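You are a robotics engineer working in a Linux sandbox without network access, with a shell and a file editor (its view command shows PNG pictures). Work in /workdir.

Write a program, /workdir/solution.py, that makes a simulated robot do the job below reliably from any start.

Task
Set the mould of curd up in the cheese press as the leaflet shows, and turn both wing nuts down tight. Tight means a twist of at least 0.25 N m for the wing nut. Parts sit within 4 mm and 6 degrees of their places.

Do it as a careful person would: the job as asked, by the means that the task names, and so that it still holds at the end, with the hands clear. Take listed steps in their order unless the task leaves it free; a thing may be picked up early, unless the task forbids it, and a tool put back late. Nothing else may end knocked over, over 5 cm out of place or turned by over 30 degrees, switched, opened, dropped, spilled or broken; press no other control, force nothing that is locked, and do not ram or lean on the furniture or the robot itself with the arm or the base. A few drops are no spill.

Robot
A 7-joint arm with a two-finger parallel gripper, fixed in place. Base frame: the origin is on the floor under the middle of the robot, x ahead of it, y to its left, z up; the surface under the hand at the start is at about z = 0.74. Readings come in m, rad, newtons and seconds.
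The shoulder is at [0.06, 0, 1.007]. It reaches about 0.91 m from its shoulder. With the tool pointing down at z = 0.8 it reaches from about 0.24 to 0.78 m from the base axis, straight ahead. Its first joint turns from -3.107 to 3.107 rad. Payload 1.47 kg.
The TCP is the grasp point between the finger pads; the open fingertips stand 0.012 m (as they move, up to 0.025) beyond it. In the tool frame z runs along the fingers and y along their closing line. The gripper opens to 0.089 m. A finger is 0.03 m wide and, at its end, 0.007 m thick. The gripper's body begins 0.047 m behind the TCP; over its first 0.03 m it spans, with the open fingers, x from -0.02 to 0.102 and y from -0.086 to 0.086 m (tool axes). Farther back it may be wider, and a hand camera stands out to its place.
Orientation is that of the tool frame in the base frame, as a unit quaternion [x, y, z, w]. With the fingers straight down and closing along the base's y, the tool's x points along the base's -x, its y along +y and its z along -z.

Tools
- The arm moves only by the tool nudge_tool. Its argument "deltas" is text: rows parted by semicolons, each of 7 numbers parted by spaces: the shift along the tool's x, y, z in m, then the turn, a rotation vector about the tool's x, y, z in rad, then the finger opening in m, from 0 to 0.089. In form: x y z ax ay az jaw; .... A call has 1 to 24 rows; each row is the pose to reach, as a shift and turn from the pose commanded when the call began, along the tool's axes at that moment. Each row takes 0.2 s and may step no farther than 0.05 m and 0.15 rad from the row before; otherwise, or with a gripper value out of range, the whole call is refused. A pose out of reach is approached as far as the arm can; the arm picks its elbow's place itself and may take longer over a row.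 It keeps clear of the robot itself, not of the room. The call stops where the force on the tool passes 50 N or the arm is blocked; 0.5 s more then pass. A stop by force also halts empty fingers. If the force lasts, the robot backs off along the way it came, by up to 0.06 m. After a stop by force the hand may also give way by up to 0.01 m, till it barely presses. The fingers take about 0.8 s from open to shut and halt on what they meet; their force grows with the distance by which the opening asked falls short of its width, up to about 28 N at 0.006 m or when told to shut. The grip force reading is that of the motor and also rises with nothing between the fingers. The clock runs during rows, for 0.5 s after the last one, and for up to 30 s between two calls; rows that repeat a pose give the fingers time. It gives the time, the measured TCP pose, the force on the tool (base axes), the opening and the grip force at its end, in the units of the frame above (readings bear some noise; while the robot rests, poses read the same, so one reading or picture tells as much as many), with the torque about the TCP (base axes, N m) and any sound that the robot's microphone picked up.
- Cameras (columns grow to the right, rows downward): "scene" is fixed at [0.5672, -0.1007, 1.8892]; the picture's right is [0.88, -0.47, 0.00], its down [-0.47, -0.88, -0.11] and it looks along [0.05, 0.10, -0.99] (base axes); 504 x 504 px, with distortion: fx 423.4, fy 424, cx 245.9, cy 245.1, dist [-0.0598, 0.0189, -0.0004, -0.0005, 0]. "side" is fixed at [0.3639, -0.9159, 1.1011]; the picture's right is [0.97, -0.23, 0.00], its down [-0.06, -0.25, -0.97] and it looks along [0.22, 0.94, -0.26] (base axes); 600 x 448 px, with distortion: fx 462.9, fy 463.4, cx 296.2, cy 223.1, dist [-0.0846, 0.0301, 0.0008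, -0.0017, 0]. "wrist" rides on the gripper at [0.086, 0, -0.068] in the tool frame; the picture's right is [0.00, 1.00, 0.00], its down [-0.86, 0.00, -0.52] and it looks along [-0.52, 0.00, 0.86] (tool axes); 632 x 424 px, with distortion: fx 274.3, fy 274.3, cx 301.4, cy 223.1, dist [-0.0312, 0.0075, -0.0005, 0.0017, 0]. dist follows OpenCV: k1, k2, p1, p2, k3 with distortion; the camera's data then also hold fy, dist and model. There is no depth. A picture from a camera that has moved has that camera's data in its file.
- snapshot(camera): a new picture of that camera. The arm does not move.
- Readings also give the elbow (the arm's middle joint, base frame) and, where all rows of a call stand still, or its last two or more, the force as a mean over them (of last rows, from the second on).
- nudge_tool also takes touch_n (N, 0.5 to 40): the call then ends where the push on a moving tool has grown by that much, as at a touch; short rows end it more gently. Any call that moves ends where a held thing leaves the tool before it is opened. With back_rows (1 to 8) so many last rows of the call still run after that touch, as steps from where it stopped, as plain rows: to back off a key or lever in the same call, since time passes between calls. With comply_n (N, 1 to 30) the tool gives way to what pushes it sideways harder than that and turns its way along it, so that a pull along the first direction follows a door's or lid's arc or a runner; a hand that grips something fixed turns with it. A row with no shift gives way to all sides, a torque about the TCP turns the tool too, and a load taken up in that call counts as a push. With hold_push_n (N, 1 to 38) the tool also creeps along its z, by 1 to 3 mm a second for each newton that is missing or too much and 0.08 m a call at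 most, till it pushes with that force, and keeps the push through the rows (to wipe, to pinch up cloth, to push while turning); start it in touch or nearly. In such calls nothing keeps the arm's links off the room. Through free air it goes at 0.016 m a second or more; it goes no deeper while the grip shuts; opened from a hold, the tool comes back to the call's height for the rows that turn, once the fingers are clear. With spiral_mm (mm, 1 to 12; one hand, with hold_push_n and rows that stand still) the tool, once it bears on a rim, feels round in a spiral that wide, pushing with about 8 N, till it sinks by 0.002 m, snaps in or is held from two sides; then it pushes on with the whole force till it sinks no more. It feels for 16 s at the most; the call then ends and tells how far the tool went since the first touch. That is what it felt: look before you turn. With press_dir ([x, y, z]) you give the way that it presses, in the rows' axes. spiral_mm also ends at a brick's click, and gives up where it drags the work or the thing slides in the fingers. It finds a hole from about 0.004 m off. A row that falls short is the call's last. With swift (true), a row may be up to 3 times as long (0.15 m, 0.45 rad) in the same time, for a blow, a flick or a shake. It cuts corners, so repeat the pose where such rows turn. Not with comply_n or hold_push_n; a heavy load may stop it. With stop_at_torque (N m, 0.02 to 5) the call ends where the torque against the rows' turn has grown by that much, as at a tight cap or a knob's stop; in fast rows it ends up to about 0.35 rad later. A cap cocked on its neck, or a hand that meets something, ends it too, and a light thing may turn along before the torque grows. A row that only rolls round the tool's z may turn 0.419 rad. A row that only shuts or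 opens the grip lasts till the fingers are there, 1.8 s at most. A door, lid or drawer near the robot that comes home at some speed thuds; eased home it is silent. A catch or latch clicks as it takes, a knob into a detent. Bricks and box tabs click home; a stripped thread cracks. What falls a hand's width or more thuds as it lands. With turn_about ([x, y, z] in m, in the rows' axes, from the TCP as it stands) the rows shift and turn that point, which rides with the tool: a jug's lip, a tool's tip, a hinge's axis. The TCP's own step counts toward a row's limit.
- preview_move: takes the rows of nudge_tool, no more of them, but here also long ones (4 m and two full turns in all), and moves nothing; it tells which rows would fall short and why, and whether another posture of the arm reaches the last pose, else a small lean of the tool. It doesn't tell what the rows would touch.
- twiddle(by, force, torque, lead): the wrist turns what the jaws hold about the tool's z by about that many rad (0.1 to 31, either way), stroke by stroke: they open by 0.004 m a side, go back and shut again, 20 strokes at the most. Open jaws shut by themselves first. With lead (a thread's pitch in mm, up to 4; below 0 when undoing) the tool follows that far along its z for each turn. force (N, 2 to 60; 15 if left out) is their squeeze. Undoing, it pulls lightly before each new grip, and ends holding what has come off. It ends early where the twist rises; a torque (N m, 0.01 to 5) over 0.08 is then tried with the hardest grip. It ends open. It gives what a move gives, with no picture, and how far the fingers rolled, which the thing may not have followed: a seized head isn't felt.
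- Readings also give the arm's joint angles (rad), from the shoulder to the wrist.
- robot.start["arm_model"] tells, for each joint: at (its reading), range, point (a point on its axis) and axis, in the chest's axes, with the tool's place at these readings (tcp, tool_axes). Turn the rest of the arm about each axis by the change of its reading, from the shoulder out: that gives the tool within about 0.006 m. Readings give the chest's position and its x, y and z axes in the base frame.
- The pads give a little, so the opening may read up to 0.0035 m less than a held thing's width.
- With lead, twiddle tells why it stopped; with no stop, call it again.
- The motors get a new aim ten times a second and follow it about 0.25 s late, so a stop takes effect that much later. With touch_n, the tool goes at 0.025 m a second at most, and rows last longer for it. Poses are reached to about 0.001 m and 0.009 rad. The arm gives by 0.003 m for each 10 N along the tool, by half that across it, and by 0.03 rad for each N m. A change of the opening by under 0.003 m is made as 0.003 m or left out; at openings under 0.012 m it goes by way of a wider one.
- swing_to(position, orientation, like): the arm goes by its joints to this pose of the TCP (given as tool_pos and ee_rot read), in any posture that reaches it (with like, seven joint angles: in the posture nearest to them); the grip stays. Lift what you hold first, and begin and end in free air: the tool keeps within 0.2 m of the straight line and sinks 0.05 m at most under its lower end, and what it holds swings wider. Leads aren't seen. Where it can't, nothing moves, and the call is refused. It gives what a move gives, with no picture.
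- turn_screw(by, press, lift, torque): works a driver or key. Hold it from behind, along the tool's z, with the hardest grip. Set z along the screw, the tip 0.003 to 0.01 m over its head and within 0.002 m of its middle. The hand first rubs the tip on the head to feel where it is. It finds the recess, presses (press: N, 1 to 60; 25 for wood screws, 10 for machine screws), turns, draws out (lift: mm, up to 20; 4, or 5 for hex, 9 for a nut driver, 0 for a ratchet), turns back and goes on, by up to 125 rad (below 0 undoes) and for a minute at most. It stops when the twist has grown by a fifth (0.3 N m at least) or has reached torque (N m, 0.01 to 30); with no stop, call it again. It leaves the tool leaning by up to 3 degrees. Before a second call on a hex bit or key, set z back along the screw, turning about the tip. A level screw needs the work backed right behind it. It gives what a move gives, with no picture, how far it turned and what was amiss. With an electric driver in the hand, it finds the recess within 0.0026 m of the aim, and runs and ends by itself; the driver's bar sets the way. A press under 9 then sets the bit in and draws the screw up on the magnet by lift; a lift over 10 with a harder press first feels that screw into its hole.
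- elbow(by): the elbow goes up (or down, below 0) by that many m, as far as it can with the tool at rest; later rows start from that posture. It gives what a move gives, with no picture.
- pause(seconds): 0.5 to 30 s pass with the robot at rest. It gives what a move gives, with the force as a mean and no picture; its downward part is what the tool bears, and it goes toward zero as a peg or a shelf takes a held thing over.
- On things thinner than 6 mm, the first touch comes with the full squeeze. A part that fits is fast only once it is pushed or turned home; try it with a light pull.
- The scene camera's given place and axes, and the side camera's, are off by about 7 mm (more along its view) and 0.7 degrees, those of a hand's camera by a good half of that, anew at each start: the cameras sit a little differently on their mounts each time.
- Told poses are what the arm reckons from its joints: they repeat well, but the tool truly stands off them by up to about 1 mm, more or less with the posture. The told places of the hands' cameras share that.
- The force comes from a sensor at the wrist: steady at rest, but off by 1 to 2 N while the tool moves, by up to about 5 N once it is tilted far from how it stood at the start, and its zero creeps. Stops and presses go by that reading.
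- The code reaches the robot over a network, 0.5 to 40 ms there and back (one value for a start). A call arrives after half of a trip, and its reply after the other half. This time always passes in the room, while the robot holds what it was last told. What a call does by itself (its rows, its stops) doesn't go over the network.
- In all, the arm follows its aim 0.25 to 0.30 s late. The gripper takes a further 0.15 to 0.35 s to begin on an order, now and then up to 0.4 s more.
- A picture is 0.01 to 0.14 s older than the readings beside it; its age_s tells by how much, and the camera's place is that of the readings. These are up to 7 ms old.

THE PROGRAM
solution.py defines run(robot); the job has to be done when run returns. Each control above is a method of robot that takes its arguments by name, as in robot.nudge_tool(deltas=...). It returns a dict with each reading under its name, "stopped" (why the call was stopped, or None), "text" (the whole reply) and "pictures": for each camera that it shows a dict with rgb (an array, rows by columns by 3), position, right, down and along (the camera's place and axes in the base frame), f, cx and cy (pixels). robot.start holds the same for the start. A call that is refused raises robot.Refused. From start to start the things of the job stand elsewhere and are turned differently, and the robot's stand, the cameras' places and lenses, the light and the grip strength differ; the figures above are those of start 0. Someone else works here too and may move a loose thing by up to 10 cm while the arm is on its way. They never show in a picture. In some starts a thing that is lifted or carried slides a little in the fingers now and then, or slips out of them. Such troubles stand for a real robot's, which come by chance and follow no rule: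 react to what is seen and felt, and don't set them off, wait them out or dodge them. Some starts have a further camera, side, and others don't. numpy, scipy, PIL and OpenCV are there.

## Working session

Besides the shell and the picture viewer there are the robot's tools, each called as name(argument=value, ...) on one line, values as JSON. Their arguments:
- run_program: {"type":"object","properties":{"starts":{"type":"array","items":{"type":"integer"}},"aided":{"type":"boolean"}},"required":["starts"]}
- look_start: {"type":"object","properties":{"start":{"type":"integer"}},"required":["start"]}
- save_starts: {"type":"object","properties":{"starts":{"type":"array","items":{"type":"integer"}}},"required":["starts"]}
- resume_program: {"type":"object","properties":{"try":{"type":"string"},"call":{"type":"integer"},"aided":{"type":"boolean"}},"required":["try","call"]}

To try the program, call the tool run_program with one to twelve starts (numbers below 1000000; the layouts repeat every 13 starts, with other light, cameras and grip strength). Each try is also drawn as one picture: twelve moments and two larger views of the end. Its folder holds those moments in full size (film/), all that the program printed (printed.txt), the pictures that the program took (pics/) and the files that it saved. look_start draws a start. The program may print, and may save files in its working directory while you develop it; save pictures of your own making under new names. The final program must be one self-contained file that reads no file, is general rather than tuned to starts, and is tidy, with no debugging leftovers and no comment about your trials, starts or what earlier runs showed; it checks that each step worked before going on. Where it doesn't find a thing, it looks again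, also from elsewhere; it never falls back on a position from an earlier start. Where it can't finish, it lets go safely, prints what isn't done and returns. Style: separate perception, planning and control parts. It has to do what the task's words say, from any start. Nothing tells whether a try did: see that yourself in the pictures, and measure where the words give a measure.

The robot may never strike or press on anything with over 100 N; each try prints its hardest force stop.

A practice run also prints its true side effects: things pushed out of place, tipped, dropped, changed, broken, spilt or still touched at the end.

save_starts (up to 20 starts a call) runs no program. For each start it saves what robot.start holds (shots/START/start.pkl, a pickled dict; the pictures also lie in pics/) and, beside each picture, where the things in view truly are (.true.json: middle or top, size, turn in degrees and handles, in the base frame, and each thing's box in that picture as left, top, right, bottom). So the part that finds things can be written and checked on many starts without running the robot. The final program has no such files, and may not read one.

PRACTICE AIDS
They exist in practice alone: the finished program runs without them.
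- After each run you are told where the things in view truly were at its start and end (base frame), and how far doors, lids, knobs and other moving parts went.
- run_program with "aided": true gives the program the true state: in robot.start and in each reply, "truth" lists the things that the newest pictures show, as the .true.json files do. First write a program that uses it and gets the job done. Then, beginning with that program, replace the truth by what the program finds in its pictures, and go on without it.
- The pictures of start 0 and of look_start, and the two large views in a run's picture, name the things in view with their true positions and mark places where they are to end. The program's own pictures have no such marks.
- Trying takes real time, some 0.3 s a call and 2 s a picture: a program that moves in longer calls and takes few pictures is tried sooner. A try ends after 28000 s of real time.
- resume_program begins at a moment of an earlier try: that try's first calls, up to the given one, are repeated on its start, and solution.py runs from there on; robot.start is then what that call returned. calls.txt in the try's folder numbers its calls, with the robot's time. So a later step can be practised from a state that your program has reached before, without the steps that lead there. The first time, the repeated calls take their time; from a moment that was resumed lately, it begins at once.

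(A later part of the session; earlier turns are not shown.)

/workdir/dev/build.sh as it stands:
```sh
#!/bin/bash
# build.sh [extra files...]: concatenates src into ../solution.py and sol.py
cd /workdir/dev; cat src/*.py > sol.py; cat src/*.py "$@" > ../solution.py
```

```bash
cd /workdir/dev && cat src/36_scene.py src/40_planning.py src/42_steps.py
```

```text
class Scene:
    """The things that have been seen, and where they stand."""
    SURE = 0.55         # the share of a thing's edges that has to be seen to find it
    LIKELY = 0.4        # and to confirm it where it is expected
    NEAR = (8, 5, 3, 2)

    def __init__(self, eye, table):
        self.eye, self.table = eye, table
        self.press = None
        self.loose, self.seated = [], []
        self.footing = []       # points of the table on which something has been seen to stand

    def things(self, but=None):
        return [thing for thing in (self.press, *self.seated, *self.loose) if thing not in (but, None)]

    def stock(self, shape):
        return [thing for thing in self.loose if thing.shape is shape]

    def on_table(self, place):
        hull = cv2.convexHull(np.float32(self.footing))
        return cv2.pointPolygonTest(hull, (float(place[0]), float(place[1])), False) >= 0

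    def ground(self, place):
        """The height of the top on which a loose thing would stand there."""
        foot = np.array([[place[0], place[1], self.table + MM]])
        tops = {BOARD: BOARD.height, PRESS: PLATE_TOP}
        return self.table + max([tops[thing.shape] for thing in self.things()
                                 if thing.shape in tops and thing.distance(foot)[0] < 0], default=0)

    def candidates(self, shape, pictures, centre, radius):
        """Free places within the radius where such a thing is seen, the surest first."""
        small = shape.radius < BOARD.radius / 2
        found = []
        for top in (0, BOARD.height, PLATE_TOP) if small else (0,):
            middle = np.array([centre[0], centre[1], self.table + top])
            found += self.eye.search(shape, pictures, middle, radius, self.things())
        things = [Thing(shape, seen) for seen, share in sorted(found, key=lambda pair: -pair[1])
                  if share >= self.SURE and abs(self.ground(seen[:3, 3]) - seen[2, 3]) < MM]
        return [thing for thing in things if not any(map(thing.overlaps, self.things()))]

    def discover(self, shape, pictures, centre, radius, most=1):
        """Adds so many things of the shape, as far as they are seen, and gives the first."""
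        new = []
        for thing in self.candidates(shape, pictures, centre, radius):
            if shape is LEAFLET and not self._faces_robot(thing, pictures):
                continue
            if len(new) < most and not any(map(thing.overlaps, new)):
                new.append(thing)
        self.loose += new
        self.footing += [thing.place[:2] for thing in new]
        return new[0] if new else None

    def _faces_robot(self, leaflet, pictures):
        sheet = apply(leaflet.pose, LEAFLET.skin[::20])
        return leaflet.pose[:2, 1] @ unit(leaflet.place[:2]) > 0.3 and self.eye.paleness(sheet, pictures) > 0.5

    def in_view(self, thing, picture):
        return self.eye.exposed(thing, picture, self.things(but=thing)) > 0.7

    def refresh(self, picture):
        """Measures the loose things in view anew, and follows those that have been moved."""
        for thing in [thing for thing in self.loose if thing.shape is not LEAFLET]:
            if not self.in_view(thing, picture):
                continue
            seen, share = self.eye.measure(thing.shape, thing.pose, [picture], self.things(but=thing),
                                           reaches=self.NEAR)
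            if share >= self.SURE:
                thing.pose = seen
                continue
            self.loose.remove(thing)
            elsewhere = self.candidates(thing.shape, [picture], thing.place, 0.13)
            thing.pose = elsewhere[0].pose if elsewhere else thing.pose
            self.loose.append(thing)

    def confirm(self, thing, pictures, spread=None):
        """Measures a thing where it is expected. Tells whether it is there."""
        seen, share = self.eye.measure(thing.shape, thing.pose, pictures, self.things(but=thing),
                                       spread, self.NEAR)
        if share >= self.LIKELY:
            thing.pose = seen
        return share >= self.LIKELY

    def confirm_press(self, picture, held=()):
        """Measures the press anew; what is seated in it goes along."""
        seen, share = self.eye.measure(PRESS, self.press.pose, [picture], [*self.things(but=self.press), *held],
                                       [0.01, 0.01, 0, 0, 0, 0.002], self.NEAR)
        if share >= self.LIKELY:
            change = seen @ inverse(self.press.pose)
            for thing in (self.press, *self.seated):
                thing.pose = change @ thing.pose
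        return share >= self.LIKELY


# ======================================================================================
# Planning
# ======================================================================================

FINGERS_DOWN = np.diag([1.0, -1.0, -1.0, 1.0])


def tool_pose(place, azimuth, tilt=0.0):
    """The camera stands toward the azimuth; with a tilt the fingers point that way too."""
    return pose(place, azimuth * UP) @ pose(turn=(0, -tilt, 0)) @ FINGERS_DOWN


class Reach:
    """What the arm reaches, and where its wrist and forearm then are, with the elbow up."""
    GIRTH = 0.05

    def __init__(self, start):
        model = start["arm_model"]
        points, axes = np.array(model["point"]), np.array(model["axis"])
        self.shoulder = start["chest position"] + points[1] @ np.array(start["chest axes"])
        self.upper_arm = length(points[3] - points[1])
        self.forearm = length(points[5] - points[3])
        self.hand = (model["tcp"] - points[5]) @ axes[6]
        self.crank = length(np.cross(model["tcp"] - points[5], axes[6]))

    def bearing(self, place):
        return np.arctan2(place[1] - self.shoulder[1], place[0] - self.shoulder[0])

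    def attitude(self, tool):
        """The tool's lean, as a level rotation vector, and its roll away from the arm's line."""
        axis = np.cross(-UP, tool[:3, 2])
        lean = unit(axis) * np.arctan2(length(axis), -tool[2, 2])
        return lean, wrap(yaw_of(pose(turn=-lean) @ tool) - self.bearing(tool[:3, 3]))

    def between(self, start, end, stride, turn):
        """Poses on the straight way to the end; the wrist rolls the way that its joint allows."""
        (lean, roll), (end_lean, end_roll) = self.attitude(start), self.attitude(end)
        azimuth = roll + self.bearing(start[:3, 3])
        swing = end_roll + self.bearing(end[:3, 3]) - azimuth
        way = end[:3, 3] - start[:3, 3]
        count = max(length(way) / stride, (abs(swing) + length(end_lean - lean)) / turn)
        return [pose(start[:3, 3] + share * way, lean + share * (end_lean - lean))
                @ tool_pose((0, 0, 0), azimuth + share * swing)
                for share in np.linspace(0, 1, int(count) + 2)[1:]]

    def through(self, start, waypoints, stride, turn):
        return [tool for first, second in zip([start, *waypoints], waypoints)
                for tool in self.between(first, second, stride, turn)]

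    def wrist(self, tool):
        """The wrist's centre and the axis about which it bends, toward the arm's left."""
        back = tool[:3, 3] - self.hand * tool[:3, 2]
        axis = unit(np.cross(back - self.shoulder, tool[:3, 2]))
        return back - self.crank * np.cross(tool[:3, 2], axis), axis

    def wrist_line(self, tool):
        """Points along the middle of the wrist, of the motor at its side and of the forearm."""
        centre, axis = self.wrist(tool)
        forearm = unit(self.shoulder + 0.15 * UP - centre)
        return np.array([*(tool[:3, 3] - share * self.hand * tool[:3, 2] for share in (0.75, 1)), centre,
                         *(centre - 0.05 * axis + way * forearm for way in (0, 0.05, 0.1, 0.15))])

    def spare(self, tool):
        """By how much the arm could still stretch at this pose."""
        return self.upper_arm + self.forearm - length(self.wrist(tool)[0] - self.shoulder)


@dataclass
class Grip:
    """The ways in which a kind of thing may be held."""
    width: float
    lowest: float               # the height of the fingertips over the thing's foot
    bite: float                 # the length over which the pads bear on it
    tilts: tuple                # of the hand, in degrees, the best first
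    spots: tuple = ()           # (x, y, azimuth) on the thing; none if it is round
    play: float = 0.008         # the room beside each open finger
    leans: tuple = (0,)         # sideways, in degrees; the closing pads then tip the thing along

    @property
    def opening(self):
        return min(self.width + 2 * self.play, WIDE_OPEN)

    def hold(self, x, y, azimuth, tilt):
        """The pose of the held thing in the tool's frame."""
        height = self.lowest + PAD_HALF * np.sin(tilt) + self.bite / 2 * np.cos(tilt)
        pads = tool_pose((x, y, height), azimuth, tilt)
        return inverse(pads @ pose((0, 0, self.bite / 2 - finger_reach(self.width))))


GRIPS = {
    CUP: Grip(0.0445, 0.008, 0.02, (0,)),
    TRAY: Grip(0.024, 0.001, 0.012, (15, 25, 35, 5), [(0, -0.0695, np.pi / 2)]),
    MOULD: Grip(0.082, 0.032, 0.026, (30, 38, 45, 52, 20)),
    FOLLOWER: Grip(0.018, 0.0145, 0.016, (10, 0, 18), play=0.007),
    BLOCK: Grip(0.05, 0.026, 0.018, (15, 25, 5)),
    BAR: Grip(0.034, 0.002, 0.012, (0, 10, 20), [(0.025, 0, 0), (0.018, 0, 0)]),
    SPRING: Grip(0.0225, 0.018, 0.018, (20, 30, 10, 0)),
    WASHER: Grip(0.03, 0.001, 0.006, (0, 5, 10), play=0.006),
    NUT: Grip(0.021, 0.003, 0.012, (0,), [(0, 0, 0)], leans=(0, 3, -3, 6, -6)),
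}


@dataclass(eq=False)
class Step:
    """A step of the leaflet. Heights are those of the part's foot."""
    shape: Shape
    at: tuple                   # its place, in the frame of the press
    on: "Step" = None           # the step whose part bears it; none for the press itself
    rise: float = 0.0           # its height over the foot of what bears it
    mouth: float = None         # the height at which it enters that; none if it goes on the rods
    slack: float = 0.003        # how far its height may differ
    part: Thing = None          # once it is seated


def leaflet_steps():
    rods = [(x, 0) for x in both(ROD_X)]
    cup = Step(CUP, (0, RECESS_Y), None, RECESS_FLOOR, PLATE_TOP)
    tray = Step(TRAY, (0, 0), None, PLINTH_TOP, PLINTH_RIM)
    mould = Step(MOULD, (0, 0), tray, TRAY_FLOOR, TRAY.height)
    follower = Step(FOLLOWER, (0, 0), mould, MOULD.height / 2, MOULD.height, slack=0.02)
    block = Step(BLOCK, (0, 0), follower, FOLLOWER_DISC, FOLLOWER.height)
    lower_bar = Step(BAR, (0, 0), block, BLOCK.height)
    springs = [Step(SPRING, at, lower_bar, BAR.height) for at in rods]
    upper_bar = Step(BAR, (0, 0), springs[0], SPRING.height)
    washers = [Step(WASHER, at, upper_bar, BAR.height) for at in rods]
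    nuts = [Step(NUT, washer.at, washer, WASHER.height) for washer in washers]
    return [cup, tray, mould, follower, block, lower_bar, *springs, upper_bar, *washers], nuts


def seat_of(step, press):
    """The pose in which a step's part is to end, and how far above that it enters its guide."""
    bearer = step.on.part if step.on else press
    seat = press.pose @ pose((*step.at, 0))
    seat[2, 3] = bearer.place[2] + step.rise
    if step.mouth is None:
        return seat, press.place[2] + ROD_TOP - seat[2, 3]
    if step.on:
        seat[:2, 3] = bearer.place[:2]
    return seat, step.mouth - step.rise


@dataclass
class Grasp:
    grip: Grip
    hold: np.ndarray            # the thing in the tool's frame
    turn: float = 0.0           # of the hand about the thing, where it is picked up
    lean: float = 0.0
    seat_turn: float = 0.0      # and where it is put down

    def tool(self, thing_pose, turn, lean=0.0):
        pads = pose((0, 0, finger_reach(self.grip.width) - self.grip.bite / 2))
        leaned = pads @ pose(turn=(lean, 0, 0)) @ inverse(pads)
        return thing_pose @ pose(turn=turn * UP) @ inverse(self.hold) @ leaned

    def taking(self, thing):
        return self.tool(thing.pose, self.turn, self.lean)


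class Planner:
    """Chooses grasps and paths that the arm reaches and that keep the hand off the things."""
    LEAST_SPARE = 0.004
    MOST_ROLL = 2.4
    HOVER = 0.025               # the height of a part over its mouth while it is lined up

    def __init__(self, reach, scene):
        self.reach, self.scene = reach, scene

    def room(self, tool, gap, things, load=None):
        """The hand's least distance from the things, as a share of what it should keep."""
        points = hand_shape(gap).skin[::3]
        wanted = np.minimum(0.005 + 0.13 * (finger_reach(gap) - points[:, 2]), 0.025)
        if load:
            carried = apply(load.pose, load.shape.skin[::2])
            points, wanted = np.vstack([points, carried]), np.append(wanted, [0.018] * len(carried))
        joints = self.reach.wrist_line(tool)
        points = np.vstack([apply(tool, points), joints])
        girth = np.append(np.zeros(len(wanted)), [self.reach.GIRTH] * len(joints))
        wanted = np.append(wanted, [0.03] * len(joints))
        least = 1.0
        for thing in things:
            if length(thing.place[:2] - tool[:2, 3]) > thing.shape.radius + 0.45:
                continue
            local = apply(inverse(thing.pose), points)
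            near = thing.shape.bounds.distance(local) - girth < wanted
            if near.any():
                least = min(least, ((thing.shape.distance(local[near]) - girth[near]) / wanted[near]).min())
        return least

    def within_reach(self, tool):
        """The pose, drawn toward the robot as far as is needed to reach it."""
        inward = -2 * MM * heading(self.reach.bearing(tool[:3, 3]))
        while self.reach.spare(tool) < self.LEAST_SPARE:
            tool = moved(tool, inward)
        return tool

    def _merit(self, tool, entry, rise, gap, things):
        """How well the hand gets down to a pose from above it; below zero if it cannot."""
        roll = abs(self.reach.attitude(tool)[1])
        spare = min(self.reach.spare(tool), self.reach.spare(raised(tool, entry)))
        if roll > self.MOST_ROLL or spare < self.LEAST_SPARE / 2:
            return -1.0
        room = min(self.room(raised(tool, height), gap, things) for height in spaced(4 * MM, rise, 0.025))
        return room + 0.4 * min(spare / 0.03, 1) - 0.06 * roll if room > 0.4 else -1.0

    def grasp(self, thing, grip, seat, entry):
        """The best way to take a thing and to bring it down to a seat from the entry's height."""
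        others, lift = self.scene.things(but=thing), lift_for(thing.shape)
        turns = np.arange(0, 2 * np.pi - 0.01, thing.shape.period or 15 * DEG)
        takes = list(product(turns, np.array(grip.leans) * DEG))
        best, best_merit = None, -np.inf
        for rank, (tilt, spot) in enumerate(product(grip.tilts, grip.spots or [(0, 0, 0)])):
            grasp = Grasp(grip, grip.hold(*spot, tilt * DEG))
            taking = [self._merit(grasp.tool(thing.pose, turn, lean), lift, lift, grip.opening, others)
                      - 4 * abs(lean) for turn, lean in takes]
            if max(taking) < 0:
                continue
            putting = [self._merit(grasp.tool(seat, turn), entry, max(entry + self.HOVER, lift),
                                   grip.opening, others) for turn in turns]
            merit = max(taking) + max(putting) - 0.08 * rank
            if max(putting) > 0 and merit > best_merit:
                best_merit = merit
                best = Grasp(grip, grasp.hold, *takes[np.argmax(taking)], turns[np.argmax(putting)])
        return best

    def viewpoint(self, place, height, gap):
        """A free pose, at least so high over the table, from which the camera looks down on a place."""
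        bearing = self.reach.bearing(place)
        spot = np.array([place[0], place[1], self.scene.table + height]) - 0.06 * heading(bearing)
        tool = self.within_reach(tool_pose(spot, bearing, 25 * DEG))
        while self.room(tool, gap, self.scene.things()) < 1:
            tool = self.within_reach(raised(tool, 0.02))
        return tool

    def free_spots(self, thing):
        """Places on the table where a thing can be put down and taken up again, the best first."""
        others = self.scene.things(but=thing)
        grid = np.array([self.reach.shoulder * [1, 1, 0] + radius * heading(bearing) + self.scene.table * UP
                         for radius in np.arange(0.36, 0.61, 0.03) for bearing in np.arange(-1, 1, 0.03 / radius)])
        grid = grid[[self.scene.on_table(spot) for spot in grid]]
        free = np.min([other.distance(grid + 0.01 * UP) for other in others], axis=0) - thing.shape.radius
        merit = np.minimum(free, 0.08) - 0.1 * length(grid - thing.place)
        return [grid[index] for index in np.argsort(-merit) if free[index] > 0.01]

    def path(self, start, end, gap, load=None):
        """Waypoints to the end: the shortest clear way, or else the one with the most room, if any."""
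        things, front = self.scene.things(), -self.scene.press.pose[:3, 1]
        below = hand_shape(gap).skin if load is None else apply(load.pose, load.shape.skin)
        hang = max(tool[2, 3] - apply(tool, below)[:, 2].min() for tool in (start, end))
        lowest = self.scene.table + MOULD.height + 0.02 + hang
        ways = [[end]] if length(end[:2, 3] - start[:2, 3]) < 0.03 else []
        for height, out, back in product(np.arange(lowest, lowest + 0.27, 0.035), (0, 0.1), (0, 0.1, 0.17)):
            corners = [moved(tool, max(height - tool[2, 3], 0) * UP + way * front)
                       for tool, way in ((start, out), (end, back))]
            if all(length(corner[:2, 3]) > 0.3 for corner in corners) or not out + back:
                ways.append([*map(self.within_reach, corners), end])
        ways.sort(key=lambda way: length(np.diff([tool[:3, 3] for tool in (start, *way)], axis=0)).sum())

        cramped = [(tool[:3, 3], min(1 - self.room(tool, gap, things, load), 0.65)) for tool in (start, end)]
        stretch = min(self.reach.spare(start), 0) - MM
        best, best_room = None, -np.inf
        for way in ways:
            room = 1.0
            for tool in self.reach.through(start, way, 0.015, 0.15):
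                excused = max(0, *(lack * (1.3 - length(tool[:3, 3] - at) / 0.06) for at, lack in cramped))
                reached = self.reach.spare(tool) > stretch
                room = min(room, self.room(tool, gap, things, load) + excused if reached else 0)
                if room <= best_room:
                    break
            if room > best_room:
                best, best_room = way, room
            if room > 0.95:
                break
        return best if best_room > 0.3 else None


def lift_for(shape):
    """How far above its grasp the hand looks at a thing, and how far it lifts it."""
    return shape.height - GRIPS[shape].lowest + 0.04
```

```bash
cd /workdir/dev && cat src/50_arm.py src/60_skills.py src/70_job.py
```

```text
# ======================================================================================
# Control: moves
# ======================================================================================

class Mishap(Exception):
    """A step has gone wrong and may be tried again."""


class Failure(Exception):
    """The job cannot be finished."""


class Arm:
    """Moves the tool to poses in the base frame and keeps the newest readings."""
    MOST_ROWS = 24

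    def __init__(self, robot):
        self.robot, self.reach = robot, Reach(robot.start)
        self.opening = WIDE_OPEN
        self._note(robot.start)

    def _note(self, reply, aim=None):
        """Takes a call's readings. The aim is the commanded pose, from which rows count."""
        self.tool = pose(reply["tool_pos"], Rotation.from_quat(reply["ee_rot"]).as_rotvec())
        self.force, self.moment = np.array(reply["force"]), np.array(reply["moment"])
        self.gap, self.joints = reply["finger_gap"], np.array(reply["joint angles"])
        stopped = reply["stopped"]
        if aim is not None and not stopped and not self.near(aim, 0.006, 0.03):
            stopped = "it fell short"
        self.aim = self.tool if aim is None or stopped else aim
        return stopped

    def _call(self, control, **arguments):
        try:
            return control(**arguments)
        except self.robot.Refused as refusal:
            raise Mishap(f"the robot refused a move ({refusal})") from refusal

    def near(self, target, shift, turn):
        miss = inverse(self.tool) @ target
        return length(miss[:3, 3]) < shift and length(turn_of(miss)) < turn

    def follow(self, poses, **options):
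        """Goes through the poses, one row each. Gives the reason if it was stopped."""
        for first in range(0, len(poses), self.MOST_ROWS):
            targets = poses[first:first + self.MOST_ROWS]
            steps = [inverse(self.aim) @ target for target in targets]
            rows = [[*step[:3, 3], *turn_of(step), self.opening] for step in steps]
            text = "; ".join(" ".join(f"{value:.5f}" for value in row) for row in rows)
            if stopped := self._note(self._call(self.robot.nudge_tool, deltas=text, **options), targets[-1]):
                return stopped
        return None

    def go(self, *waypoints, stride=0.035, turn=0.12):
        if stopped := self.follow(self.reach.through(self.aim, waypoints, stride, turn)):
            raise Mishap(f"the arm was stopped on its way ({stopped})")

    def settle(self, target):
        """Goes to a pose nearby as exactly as the joints allow."""
        self.go(target, stride=0.01)
        for _ in range(3):
            if not self.near(target, 0.5 * MM, 0.005):
                miss = inverse(target) @ self.tool
                self.aim = target @ pose(miss[:3, 3] / 2, turn_of(miss) / 2)
                self.follow([target])

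    def lower(self, stages, force):
        """Goes straight down by (depth, stride) stages. Tells whether it met something."""
        poses, depth = [], 0.0
        for end, stride in stages:
            if end > depth:
                poses += [raised(self.aim, -way) for way in spaced(depth, end, stride)[1:]]
                depth = end
        return self.follow(poses, touch_n=force) is not None

    def bear_down(self, poses, force, **options):
        """Goes through the poses while it pushes down with the force."""
        stopped = self.follow(poses, hold_push_n=force, press_dir=(-self.aim[2, :3]).tolist(), **options)
        self.aim = raised(self.aim, self.tool[2, 3] - self.aim[2, 3])
        return stopped

    def lift(self, height, stride=0.015):
        return self.follow([raised(self.aim, way) for way in spaced(0, height, stride)[1:]])

    def set_jaws(self, opening):
        if opening != self.opening:
            self.opening = opening
            self.follow([self.aim])

    def swing(self, target):
        """Goes to a pose in free air by the joints, and ends with the elbow up."""
        like = [self.reach.bearing(target[:3, 3]), 0.3, 0, 1.6, 0, 1.2, -self.reach.attitude(target)[1]]
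        self._note(self._call(self.robot.swing_to, position=target[:3, 3].tolist(), like=list(map(float, like)),
                              orientation=Rotation.from_matrix(target[:3, :3]).as_quat().tolist()))

    def picture(self):
        return Picture(self.robot.snapshot(camera="wrist")["pictures"]["wrist"], self.tool, self.gap)


class Hand:
    """The arm among the things: it takes clear ways and knows what it holds."""

    def __init__(self, arm, scene):
        self.arm, self.scene, self.planner = arm, scene, Planner(arm.reach, scene)
        self.load = None        # the held thing, in the tool's frame

    def held(self):
        """The held thing in the base frame."""
        return Thing(self.load.shape, self.arm.tool @ self.load.pose)

    def holds(self):
        return self.load is not None and self.arm.gap > self.arm.opening + 2 * MM

    def travel(self, target):
        way = self.planner.path(self.arm.tool, self.planner.within_reach(target), self.arm.gap, self.load)
        if way is None:
            raise Mishap("there is no clear way for the hand")
        self.arm.go(*way, stride=0.025 if self.load else 0.035)

    def overview(self, bearing):
        """A pose above all things."""
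        place = self.arm.reach.shoulder * [1, 1, 0] + 0.52 * heading(bearing) + (self.scene.table + 0.35) * UP
        return tool_pose(place, bearing, 25 * DEG)

    def unwind(self):
        """Brings the upper arm back when it has wound itself far round."""
        if abs(self.arm.joints[2]) > 1.0:
            self.travel(self.overview(self.arm.reach.bearing(self.arm.tool[:3, 3])))
            self.arm.swing(self.arm.tool)


# ======================================================================================
# Control: skills
# ======================================================================================

class Scout:
    """Moves the camera about to find the things."""
    LARGE = {BOARD: 1, TRAY: 1, BAR: 2, MOULD: 1, FOLLOWER: 1, BLOCK: 1, CUP: 1, LEAFLET: 1}
    SMALL = {WASHER: 2, NUT: 2, SPRING: 2}

    def __init__(self, hand):
        self.hand, self.arm, self.scene, self.eye = hand, hand.arm, hand.scene, hand.scene.eye
        self.middle = self.arm.reach.shoulder * [1, 1, 0] + [0.54, 0.05, self.scene.table]

    def survey(self):
        self.arm.lift(max(self.scene.table + 0.36 - self.arm.tool[2, 3], 0.0), stride=0.03)
        wide = self._sweep((-28, 8, 40))
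        self.eye.align_on_fingers(wide)
        if not self._find_press(wide):
            wide += self._sweep((-50, -10, 25, 60))
            if not self._find_press(wide):
                raise Mishap("the press is nowhere to be seen")
        for shape, count in self.LARGE.items():
            self.scene.discover(shape, wide, self.middle, 0.6, count)
        for board in self.scene.stock(BOARD):
            close = [self.look_at(board.place, 0.16)]
            for shape, count in self.SMALL.items():
                self.scene.discover(shape, close, board.place, 0.2, count)

    def _sweep(self, degrees):
        first, *rest = sorted(np.array(degrees) * DEG, reverse=bool(self.arm.tool[1, 3] > 0))
        self.arm.swing(self.hand.overview(first))
        pictures = [self.arm.picture()]
        for bearing in rest:
            self.arm.go(self.hand.overview(bearing))
            pictures.append(self.arm.picture())
        return pictures

    def _find_press(self, wide):
        """Finds the press, and with it how the camera sits on the hand."""
        found = self.eye.search(PRESS, wide, self.middle, 0.4)
        if not found or found[0][1] < 0.25:
            return False
        rough, close = found[0][0], []
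        for azimuth in self.arm.reach.bearing(rough[:3, 3]) + np.array([100, 0, -100]) * DEG:
            self.arm.go(self.hand.planner.within_reach(tool_pose(apply(rough, (0, -0.03, 0.3)), azimuth)))
            close.append(self.arm.picture())
        press, share = self.eye.calibrate(rough, wide + close)
        if share >= Scene.SURE:
            self.scene.press, self.scene.table = Thing(PRESS, press), press[2, 3]
        return share >= Scene.SURE

    def look_at(self, place, height):
        self.hand.travel(self.hand.planner.viewpoint(place, height, self.arm.gap))
        return self.arm.picture()

    def find(self, shape, near):
        """Looks for one more such thing, first near a place and then all over the table."""
        spots = [self.arm.reach.shoulder * [1, 1, 0] + radius * heading(bearing) for radius in (0.44, 0.66)
                 for bearing in spaced(-0.75, 0.85, 0.25 / radius)]
        for spot in [near, *sorted(spots, key=lambda spot: length(spot[:2] - near[:2]))]:
            picture = self.look_at(spot, 0.18)
            self.scene.refresh(picture)
            if thing := self.scene.discover(shape, [picture], spot, 0.2):
                return thing
        raise Failure(f"a {shape.name} is nowhere to be seen")


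class Fitter:
    """Picks the parts up and puts them in their places."""

    def __init__(self, hand, scout):
        self.hand, self.scout = hand, scout
        self.arm, self.scene, self.planner = hand.arm, hand.scene, hand.planner
        self.gripped = None     # the picture of the held thing as it was taken

    def fetch(self, step):
        """Takes up a part for the step, and gives the grasp."""
        stock = self.scene.stock(step.shape) or [self.scout.find(step.shape, self.scout.middle)]
        thing = min(stock, key=lambda thing: length(thing.place[:2]))
        return self.pick(thing, *seat_of(step, self.scene.press))

    def pick(self, thing, seat, entry):
        arm, scene, lift = self.arm, self.scene, lift_for(thing.shape)
        grasp = self._approach(thing, seat, entry)
        target = grasp.taking(thing)
        arm.settle(raised(target, lift - 0.03))
        if arm.lower([(lift - 0.035, 5 * MM), (lift - 0.03, MM)], force=6):
            raise Mishap(f"the fingers met something at the {thing.shape.name}")
        arm.settle(target)
        scene.confirm(thing, [arm.picture()])
        arm.set_jaws(grasp.grip.width - 0.008)
        if not -0.005 < arm.gap - grasp.grip.width < 0.002:
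            raise Mishap(f"the fingers did not close on the {thing.shape.name}")
        thing.pose = target @ grasp.hold
        self.gripped = arm.picture()
        scene.confirm(thing, [self.gripped])
        self.hand.load = Thing(thing.shape, inverse(arm.tool) @ thing.pose)
        scene.loose.remove(thing)
        if arm.lift(lift):
            raise Mishap(f"the {thing.shape.name} did not come up")
        return grasp

    def _approach(self, thing, seat, entry):
        """Brings the open hand over a thing, and follows it if it has been moved."""
        for _ in range(4):
            grasp = self.planner.grasp(thing, GRIPS[thing.shape], seat, entry)
            if grasp is None:
                raise Mishap(f"there is no way to grip the {thing.shape.name}")
            planned = thing.pose
            self.hand.travel(raised(grasp.taking(thing), lift_for(thing.shape)))
            self.arm.set_jaws(grasp.grip.opening)
            picture = self.arm.picture()
            self.scene.refresh(picture)
            if not self.scene.confirm(thing, [picture]):
                self.scene.loose.remove(thing)
                self.scout.find(thing.shape, thing.place)
                raise Mishap(f"the {thing.shape.name} was no longer where it had been")
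            change = inverse(planned) @ thing.pose
            if length(change[:3, 3]) < 0.006 and length(turn_of(change)) < 0.15:
                return grasp
        raise Mishap(f"the {thing.shape.name} does not stay in its place")

    def line_up(self, step, turn):
        """Brings the held part to 3 mm over the mouth of its seat."""
        def aim(height):
            seat, entry = seat_of(step, self.scene.press)
            return raised(seat, entry + height) @ pose(turn=turn * UP) @ inverse(self.hand.load.pose)

        self.hand.travel(aim(self.planner.HOVER))
        picture = self.arm.picture()
        self.scene.eye.in_hand(step.shape, self.hand.load.pose, self.gripped)
        self.scene.eye.in_hand(step.shape, self.hand.load.pose, picture)
        self.scene.confirm_press(picture, [self.hand.held()])
        self.arm.settle(aim(3 * MM))

    def seat(self, step):
        arm, scene = self.arm, self.scene
        grasp = self.fetch(step)
        self.line_up(step, grasp.seat_turn)
        seat, entry = seat_of(step, scene.press)

        def above():
            return self.hand.held().place[2] - seat[2, 3]

        def sink():
            beyond = 0.5 * MM if step.mouth is None else step.slack + 2 * MM
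            return arm.lower([(min(8 * MM, above()), MM), (above() - step.slack, 4 * MM),
                              (above() + beyond, MM)], force=4)

        if sink() and self.hand.holds() and above() > max(step.slack, entry - 4 * MM):
            arm.bear_down([arm.aim] * 3, 3, spiral_mm=3)
            sink()
        if not self.hand.holds() or abs(above()) > step.slack:
            raise Mishap(f"the {step.shape.name} did not go down to its seat")
        step.part = self.release()
        scene.seated.append(step.part)
        picture = arm.picture()
        scene.confirm_press(picture)
        scene.confirm(step.part, [picture])

    def release(self):
        """Lets go of the held thing, lifts the hand off it, and gives it as it now stands."""
        held = self.hand.held()
        self.arm.set_jaws(GRIPS[held.shape].opening)
        self.hand.load = None
        self.arm.lift(lift_for(held.shape))
        return Thing(held.shape, pose(held.place, yaw_of(held.pose) * UP))

    def set_aside(self):
        """Puts the held thing down on a free place of the table."""
        held, reach = self.hand.held(), self.arm.reach
        for spot in self.planner.free_spots(held):
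            turn = reach.bearing(spot) - reach.bearing(held.place)
            target = moved(held.pose, spot - held.place, turn * UP) @ inverse(self.hand.load.pose)
            if self.planner.room(target, GRIPS[held.shape].opening, self.scene.things()) >= 1:
                self.hand.travel(raised(target, 0.03))
                self.arm.lower([(0.02, 4 * MM), (0.036, MM)], force=4)
                self.scene.loose.append(self.release())
                return
        raise Failure(f"there is no room to put the {held.shape.name} down")

    def back_off(self):
        """After a mishap, frees the hand and finds what it has lost."""
        arm, hand = self.arm, self.hand
        if hand.holds():
            arm.lift(self._clearing(hand.load), stride=5 * MM)
            self.set_aside()
            return
        lost, hand.load = hand.load and hand.held(), None
        arm.set_jaws(min(arm.gap + 0.02, WIDE_OPEN))
        arm.lift(self._clearing(None) + 0.02, stride=0.01)
        if lost:
            self.scout.find(lost.shape, lost.place)

    def _clearing(self, load):
        """How far the hand has to rise to be clear of all things."""
        return next((height for height in np.arange(0, 0.3, 0.01) if self.planner.room(
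            raised(self.arm.tool, height), self.arm.gap, self.scene.things(), load) >= 1), 0.3)


class Tightener:
    """Starts the wing nuts on their rods and turns them down, half a turn at a stroke."""
    PITCH = 1.5 * MM
    TIGHT = 0.33                # N m, with a margin for the reading's noise
    WIDE = 0.064                # the opening at which the fingers pass the wings
    ROLL_STEP = 0.14

    def __init__(self, fitter):
        self.fitter, self.hand, self.arm, self.scene = fitter, fitter.hand, fitter.arm, fitter.scene
        self.hold = GRIPS[NUT].hold(0, 0, 0, 0)

    def start(self, step):
        """Puts a nut on its rod and turns it till it holds against a light pull."""
        arm = self.arm
        self.fitter.fetch(step)
        for attempt in range(3):
            seat, _ = seat_of(step, self.scene.press)
            self.fitter.line_up(step, arm.reach.bearing(seat[:3, 3]) + np.pi / 2 - yaw_of(seat))
            if not arm.lower([(0.01, 0.5 * MM)], force=4) or not self.hand.holds():
                break
            if attempt:
                arm.bear_down([arm.aim] * 3, 3, spiral_mm=2)
            arm.bear_down([arm.aim @ pose(turn=roll * UP) for roll in spaced(0, np.pi, self.ROLL_STEP)[1:]], 3)
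            pull = [raised(arm.aim, height) for height in spaced(0, 5.5 * MM, 0.5 * MM)[1:]]
            if arm.follow(pull, touch_n=6) and self.hand.holds():
                step.part, self.hand.load = self.hand.held(), None
                self.scene.seated.append(step.part)
                arm.set_jaws(self.WIDE)
                return
        raise Mishap("the wing nut did not take the thread")

    def _tool(self, step, roll, height=0.0):
        place = apply(self.scene.press.pose, (*step.at, 0))
        place[2] = step.part.place[2] + height
        return pose(place, (self.arm.reach.bearing(place) + roll) * UP) @ inverse(self.hold)

    def _roll(self, step):
        """The roll, far back, at which the wings lie between the fingers."""
        return wrap(yaw_of(step.part.pose) - self.arm.reach.bearing(step.part.place) - 0.83, np.pi) + 0.83

    def _stroke(self, step):
        """Takes a new grip on the hub and turns it. Gives the twist, if that ended the stroke."""
        arm, nut, first = self.arm, step.part, self._roll(step)
        rolls = spaced(arm.reach.attitude(arm.aim)[1], first, self.ROLL_STEP)[1:]
        if arm.follow([self._tool(step, roll) for roll in rolls]):
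            raise Mishap("the fingers met the wing nut")
        idle = arm.moment[2]
        arm.set_jaws(GRIPS[NUT].width - 0.008)
        if abs(arm.gap - GRIPS[NUT].width) > 0.004:
            raise Mishap("the fingers did not close on the wing nut's hub")
        twist, lead = 0.0, self.PITCH / (2 * np.pi)
        rolls = spaced(first, -np.pi / 2, self.ROLL_STEP)[1:]
        if arm.follow([self._tool(step, roll, (roll - first) * lead) for roll in rolls], stop_at_torque=0.45):
            arm.follow([arm.aim @ pose(turn=0.02 * UP)] * 3)
            twist = arm.moment[2] - idle
        turned = first - arm.reach.attitude(arm.tool)[1]
        nut.pose = moved(nut.pose, -turned * lead * UP, -turned * UP)
        arm.set_jaws(self.WIDE)
        return twist

    def _leave(self):
        self.arm.lift(0.03)
        self.scene.confirm_press(self.arm.picture())

    def run_down(self, step):
        """Turns a nut down to just over its washer."""
        seat, _ = seat_of(step, self.scene.press)
        while step.part.place[2] - seat[2, 3] > self.PITCH and self._stroke(step) < self.TIGHT / 2:
            pass
        self._leave()

    def tighten(self, steps):
        """Turns the nuts by turns, till each one stands the twist without going on."""
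        firm = 0
        for visit in range(24):
            step = steps[visit % len(steps)]
            self.hand.travel(self._tool(step, self._roll(step), 0.03))
            self.arm.settle(self._tool(step, self._roll(step)))
            height = step.part.place[2]
            tight = any(self._stroke(step) >= self.TIGHT for _ in range(2))
            still = height - step.part.place[2] < self.PITCH / 6
            firm = (firm + 1 if still else 1) if tight else 0
            if firm > len(steps):
                return self._leave()
            self._leave()
        raise Failure("the wing nuts do not get tight")


# ======================================================================================
# Control: the job
# ======================================================================================

class Job:
    TABLE = 0.74
    ATTEMPTS = 6

    def __init__(self, robot):
        self.hand = Hand(Arm(robot), Scene(Eye(), self.TABLE))
        self.scout = Scout(self.hand)
        self.fitter = Fitter(self.hand, self.scout)
        self.tightener = Tightener(self.fitter)
        self.parts, self.nuts = leaflet_steps()

    def attempt(self, skill, *arguments):
        for _ in range(self.ATTEMPTS):
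            try:
                self.hand.unwind()
                return skill(*arguments)
            except Mishap as mishap:
                print(f"Trying again: {mishap}.")
                self.fitter.back_off()
        raise Failure("a step went wrong again and again")

    def work(self):
        if self.hand.scene.press is None:
            self.scout.survey()
        for step in self.parts:
            if not step.part:
                self.attempt(self.fitter.seat, step)
        for step in self.nuts:
            if not step.part:
                self.attempt(self.tightener.start, step)
                self.tightener.run_down(step)
        self.tightener.tighten(self.nuts)
        self.scout.look_at(self.hand.scene.press.place, 0.35)


def run(robot):
    job = Job(robot)
    try:
        job.work()
        print("Done.")
    except (Mishap, Failure) as trouble:
        print(f"Not done: {trouble}.")
```

```bash
cd /workdir/dev && cat dbg.py lib.py mkres.py lg.sh show2.py; ls; ls data; ls ../runs | tail -20
```

```text
# ---------------- debugging hooks (dev only) ----------------
import pickle as _pk, time as _tm, traceback as _tb, os as _os
np.set_printoptions(precision=1, suppress=True, linewidth=200)
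_LOG=[]; _PICS=[]; _S={'n':0,'truth':None,'t0':_tm.time(),'w':None,'v':0}
def _log(*a):
    with open('log.txt','a') as f: f.write(f"[{_S['n']}] "+' '.join(str(x) for x in a)+'\n')
def _p(M): return f"{M[:3,3]*1e3} r{turn_of(M)/DEG}"
_TN={'cheese press base':'press','cheese mould':'mould','mould follower':'follower','press spring':'spring','thrust washer':'washer'}
def _terr(shape,P):
    T=[t for t in (_S['truth'] or []) if _TN.get(t['name'],t['name'])==shape.name and 'centre' in t]
    if not T: return ''
    c=apply(P,(shape.bounds.low+shape.bounds.high)/2)
    t=min(T,key=lambda t:length(c-t['centre']))
    return f" err{(c-t['centre'])*1e3}"+(f" yaw {wrap(yaw_of(P)-t['yaw']*DEG,shape.period)/DEG:.1f}" if shape.period and 'yaw' in t else '')+(f" TILT {t['tilt']}" if t.get('tilt') else '')
class _Robot:
    def __init__(s,r): s._r=r; s.start=r.start; s.Refused=r.Refused
    def __getattr__(s,name):
        def f(**k):
            _S['n']+=1
            if _tm.time()-_S['t0']>_S.get('limit',3000): raise TimeoutError
            try: o=getattr(s._r,name)(**k)
            except s._r.Refused as e: _log('REFUSED',name,e,str(k)[:200]); raise
            if name=='snapshot':
                _S['truth']=o.get('truth'); w=_S['w'].hand
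                d=dict(o['pictures'][k['camera']]); d['rgb']=cv2.imencode('.jpg',d['rgb'],[cv2.IMWRITE_JPEG_QUALITY,98,cv2.IMWRITE_JPEG_SAMPLING_FACTOR,cv2.IMWRITE_JPEG_SAMPLING_FACTOR_444])[1]
                _PICS.append(dict(n=_S['n'],data=d,tool=w.arm.tool,gap=w.arm.gap,truth=o.get('truth'),corr=w.scene.eye.correction,camera=k['camera'],
                    stack=[x.name for x in _tb.extract_stack()[-9:-2] if x.name!='f'],step=_S.get('step'),table=w.scene.table,seated=len(w.scene.seated),
                    things=[(t.shape.name,t.pose.copy()) for t in w.scene.things()],load=w.load and (w.load.shape.name,w.load.pose.copy())))
                _log('pic',len(_PICS)-1,('LOAD'+_terr(w.load.shape,w.held().pose)) if w.load else '')
            else:
                d=k.get('deltas','').split(';'); kk={a:b for a,b in k.items() if a not in('deltas','position','orientation','like','press_dir')}
                snd=[l for l in o['text'].split('\n') if 'sound' in l.lower() or 'heard' in l.lower()]
                _log('   ',name[:5],len(d),kk or '','->',np.array(o['tool_pos'])*1e3,'F',np.array(o['force']),'M',np.array(o['moment'])*100,'gap',round(o['finger_gap']*1e3,1),'t',round(o['clock']),
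                     'J',np.array(o['joint angles']),('STOP '+o['stopped'][:60]) if o['stopped'] else '',*snd)
                if 'spiral_mm' in k or _S['v']: _log('      TEXT',o['text'][:_S['v'] or 200].replace('\n',' | '))
            return o
        return f
def _wrap(cls,name,after=None,before=None):
    if not hasattr(cls,name): return
    g=getattr(cls,name)
    def f(self,*a,**k):
        b=before(self,*a,**k) if before else None
        t=_tm.process_time(); r=g(self,*a,**k)
        if after:
            try: after(self,r,b,_tm.process_time()-t,*a,**k)
            except Exception as e: _log('hook',name,repr(e))
        return r
    setattr(cls,name,f)
_wrap(Job,'__init__',before=lambda s,r:_S.update(w=s))
_wrap(Eye,'measure',after=lambda s,r,b,t,*a,**k:_S.update(share=r[1]))
_wrap(Eye,'calibrate',after=lambda s,r,b,t,*a:_log('calibrate',_p(s.correction),round(r[1],2),_terr(PRESS,r[0])))
_wrap(Eye,'in_hand',after=lambda s,r,b,t,shape,hold,pic,*a:_log('in_hand',shape.name,'d',(r[0]-hold)[:3,3]*1e3,turn_of(r[0]@inverse(hold))/DEG,round(r[1],2)))
_wrap(Scene,'discover',after=lambda s,r,b,t,shape,*a,**k:_log('discover',shape.name,[f'{x.place*1e3}{_terr(shape,x.pose)}' for x in s.stock(shape)],f'{t:.1f}s'))
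_wrap(Scene,'confirm',before=lambda s,th,*a,**k:th.pose.copy(),after=lambda s,r,b,t,th,*a,**k:_log('confirm',th.shape.name,r,round(_S['share'],2),'d',(th.pose-b)[:3,3]*1e3,_terr(th.shape,th.pose)))
_wrap(Scene,'confirm_press',before=lambda s,*a:s.press.pose.copy(),after=lambda s,r,b,t,*a:_log('press',r,round(_S['share'],2),'d',(s.press.pose-b)[:3,3]*1e3,f'{wrap(yaw_of(s.press.pose)-yaw_of(b))/DEG:.2f}',_terr(PRESS,s.press.pose)))
_wrap(Scene,'refresh',before=lambda s,*a,**k:{t:t.place.copy() for t in s.loose},after=lambda s,r,b,t,*a,**k:_log('refresh',[(x.shape.name,(x.place-b[x])*1e3,_terr(x.shape,x.pose)) for x in s.loose if x in b and length(x.place-b[x])>0.003],f'{t:.1f}s'))
_wrap(Planner,'grasp',after=lambda s,r,b,t,th,*a:_log('grasp',th.shape.name,r and f"tilt {np.arccos(-r.hold[2,2])/DEG:.0f} lean {r.lean/DEG:.0f} roll {s.reach.attitude(r.taking(th))[1]:.1f} spare {s.reach.spare(r.taking(th))*1e3:.0f}",f'{t:.1f}s'))
_wrap(Planner,'path',after=lambda s,r,b,t,st,en,gap,load=None:_log('path',r and [(x[:3,3]*1e3).round() for x in r],f'{t:.1f}s'))
_wrap(Tightener,'_stroke',after=lambda s,r,b,t,st,*a:_log('stroke',st.at[0],'twist',r and round(r,2),'z',round((st.part.place[2]+0.0135)*1e3,1)))
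def _lost(s,shape,*a,**k):
    _log('FIND',shape.name,a[0]*1e3)
_wrap(Scout,'find',before=_lost)
_wrap(Scout,'look_at',after=lambda s,r,b,t,*a,**k:_log('look',[(x['name'],x['centre'],x.get('tilt')) for x in _S['truth'] or [] if _TN.get(x['name'],x['name'])==_S.get('step') or (x.get('tilt',0)>3 and x['name']!='leaflet')]))
def _state(j):
    w=j.hand
    return dict(n=_S['n'],corr=w.scene.eye.correction,table=w.scene.table,press=w.scene.press.pose,loose=[(t.shape.name,t.pose) for t in w.scene.loose],
                parts=[x.part and x.part.pose for x in j.parts+j.nuts],opening=w.arm.opening,footing=list(w.scene.footing))
_STATES=[]
def _begin(s,skill,*a):
    _S['step']=a[0].shape.name if a and isinstance(a[0],Step) else None
    _log('=====',_S['step'],round(_tm.time()-_S['t0']))
    if s.hand.scene.press: _STATES.append(_state(s))
_wrap(Job,'attempt',before=_begin,after=lambda s,r,b,t,sk,st=None,*a:isinstance(st,Step) and _log('seated',st.shape.name,st.part and _p(inverse(s.hand.scene.press.pose)@st.part.pose)))
_SH={s.name:s for s in (PRESS,LEAFLET,BOARD,CUP,TRAY,MOULD,FOLLOWER,BLOCK,BAR,SPRING,WASHER,NUT)}
def _restore(robot,path,n):
    st=_pk.loads(path)
    j=Job(robot); w=j.hand; w.scene.eye.correction=st['corr']; w.scene.table=st['table']; w.scene.press=Thing(PRESS,st['press']); w.arm.opening=st['opening']
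    w.scene.loose=[Thing(_SH[a],b) for a,b in st['loose']]; w.scene.footing=st['footing']; _S['n']=n
    for x,p in zip(j.parts+j.nuts,st['parts']):
        if p is not None: x.part=Thing(x.shape,p); w.scene.seated.append(x.part)
    return j
_mi=Mishap.__init__
Mishap.__init__=lambda s,*a:(_log('MISHAP',*a),_mi(s,*a))[1]
Failure.__init__=lambda s,*a:(_log('FAILURE',*a),_mi(s,*a))[1]
_run=run
def run(robot):
    try: _run(_Robot(robot))
    except Exception as e: _log(_tb.format_exc()); print('EXC',repr(e))
    finally:
        _log('cpu',round(_tm.process_time()),'real',round(_tm.time()-_S['t0'])); _pk.dump((_PICS,_STATES),open('rec.pkl','wb'))
import pickle,sys,cv2,numpy as np,time
import sol
from sol import *
from sheet import sheet
np.set_printoptions(precision=2,suppress=True,linewidth=170)
STARTS=[0,1,3,4,5,6,7,8,10,11,12]
NAMES={'cheese press base':PRESS,'whey cup':CUP,'whey tray':TRAY,'cheese mould':MOULD,'mould follower':FOLLOWER,'pusher block':BLOCK,'press bar':BAR,'press spring':SPRING,'thrust washer':WASHER,'wing nut':NUT,'peg board':BOARD,'leaflet':LEAFLET}
def true_pose(t):
    s=NAMES[t['name']]; z=0.748 if s in (SPRING,WASHER,NUT) else 0.74
    P=pose([*t['centre'][:2],z],t['yaw']*DEG*UP)
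    dy={PRESS:0.03,TRAY:0.013,LEAFLET:-0.095}.get(s,0)
    return P@pose([0,dy,0])
def load(s):
    T,out=pickle.load(open(f'/workdir/dev/data/005_start{s}/rec.pkl','rb'))
    things=[Thing(NAMES[k],true_pose(t)) for k,v in T.items() for t in v]
    return things,[Picture(o[1],o[2],o[3]) for o in out]
def draw(eye,pic,things,scale=2,im=None,col=(0,0,255)):
    if im is None: im=cv2.resize(np.uint8(np.clip(pic.rgb[...,::-1],0,255)),None,fx=scale,fy=scale,interpolation=cv2.INTER_CUBIC)
    back=inverse(eye.camera(pic))
    for t in things:
        tc=back@t.pose; e=t.shape.edges(inverse(tc)[:3,3]); e=e[~t.shape.hides(e[:,:3],inverse(tc)[:3,3])]
        p=apply(tc,e[:,:3]); p=p[p[:,2]>0.02]
        for u in (pic.project(p)+0.5)*scale-0.5:
            if abs(u).max()<5000: cv2.circle(im,(int(round(u[0]*16)),int(round(u[1]*16))),12,col,-1,cv2.LINE_AA,4)
    return im
SH={s.name:s for s in vars(sol).values() if isinstance(s,Shape)}
def rec(run):
    import os,shutil
    p=f'/workdir/dev/data/{run}/rec.pkl'
    if not os.path.exists(p):
        os.makedirs(os.path.dirname(p),exist_ok=True); shutil.copy(f'/workdir/runs/{run}/rec.pkl',p); shutil.copy(f'/workdir/runs/{run}/log.txt',os.path.dirname(p))
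    return pickle.load(open(p,'rb'))[0]
def unpack(r):
    d=dict(r['data']); d['rgb']=cv2.imdecode(d['rgb'],1)
    pic=Picture(d,r['tool'],r['gap']); eye=Eye(); eye.correction=r['corr']
    things=[Thing(SH[a],b) for a,b in r['things']]
    load=r['load'] and Thing(SH[r['load'][0]],r['tool']@r['load'][1])
    return eye,pic,things,load
# mkres.py run call script : builds a solution that resumes at a saved state
import pickle,sys,subprocess
run,n,script=sys.argv[1],int(sys.argv[2]),sys.argv[3]
import os
p=f'/workdir/runs/{run}/rec.pkl'
st=[x for x in pickle.load(open(p if os.path.exists(p) else f'data/{run}/rec.pkl','rb'))[1] if x['n']==n][-1]
open('/tmp/res.py','w').write(f"\n_ST={pickle.dumps(st)!r}\ndef _run(robot):\n    w=_restore(robot,_ST,{n}); go_on(w,robot)\n"+open(script).read())
subprocess.run(['./build.sh','dbg.py','/tmp/res.py'])
#!/bin/bash
# lg.sh run [from-pattern] : condensed log
sed -n "/${2:-=====}/,\$p" /workdir/runs/$1/log.txt | grep -v ' pic \|path\|refresh \[\]\|elbow\|settled\|^  \|^Trace' | grep -v 'nudge [0-9]*  ->.*\] $' | sed 's/ J \[[^]]*\]//; s/stopped in row/row/; s/: the force on the tool changed.*/ touch/' | cut -c1-${3:-150}
# show2.py scale cols run:idx[b][@x0,y0,x1,y1] ...
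from lib import *
sc=float(sys.argv[1]); ims=[]; C={}
for a in sys.argv[3:]:
    a,_,crop=a.partition('@'); run,i=a.split(':'); bare=i.endswith('b'); i=int(i.rstrip('b'))
    run=run.replace('s','_start'); R=C.setdefault(run,None) or rec(run); C[run]=R
    eye,pic,things,load=unpack(R[i])
    im=draw(eye,pic,[] if bare else things,sc)
    if load and not bare: draw(eye,pic,[load],sc,im,(0,255,0))
    if crop: x0,y0,x1,y1=[int(int(v)*sc) for v in crop.split(',')]; im=im[y0:y1,x0:x1].copy()
    cv2.putText(im,a,(5,18),0,0.6,(0,255,255),2); ims.append(im)
sheet(ims,'/workdir/view/a.png',cols=int(sys.argv[2]))
ba.py
build.sh
cam.py
data
dbg.py
dims.py
e1.py
e2.py
e3.py
e4.py
e5.py
e6.py
e7.py
lg.sh
lib.py
lib0.py
ls_pics.py
m1.py
m2.py
m3.py
mkres.py
mos.py
old_models_param.py
rect.py
sheet.py
show.py
show2.py
sol.py
src
st1.py
st2.py
t1.py
t2.py
t3.py
t4.py
v1.py
x0.npy
x1.py
004_start0
005_start0
005_start1
005_start10
005_start11
005_start12
005_start3
005_start4
005_start5
005_start6
005_start7
005_start8
006_start0
007_start1
007_start5
008_start0
008_start1
008_start5
009_start5
011_start5
012_start0
012_start1
012_start10
012_start11
012_start12
012_start2
012_start3
012_start4
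012_start6
012_start7
012_start8
012_start9
cal005.pkl
007_start1
007_start5
008_start0
008_start1
008_start5
009_start5
010_start5
011_start5
012_start0
012_start1
012_start10
012_start11
012_start12
012_start2
012_start3
012_start4
012_start6
012_start7
012_start8
012_start9
```

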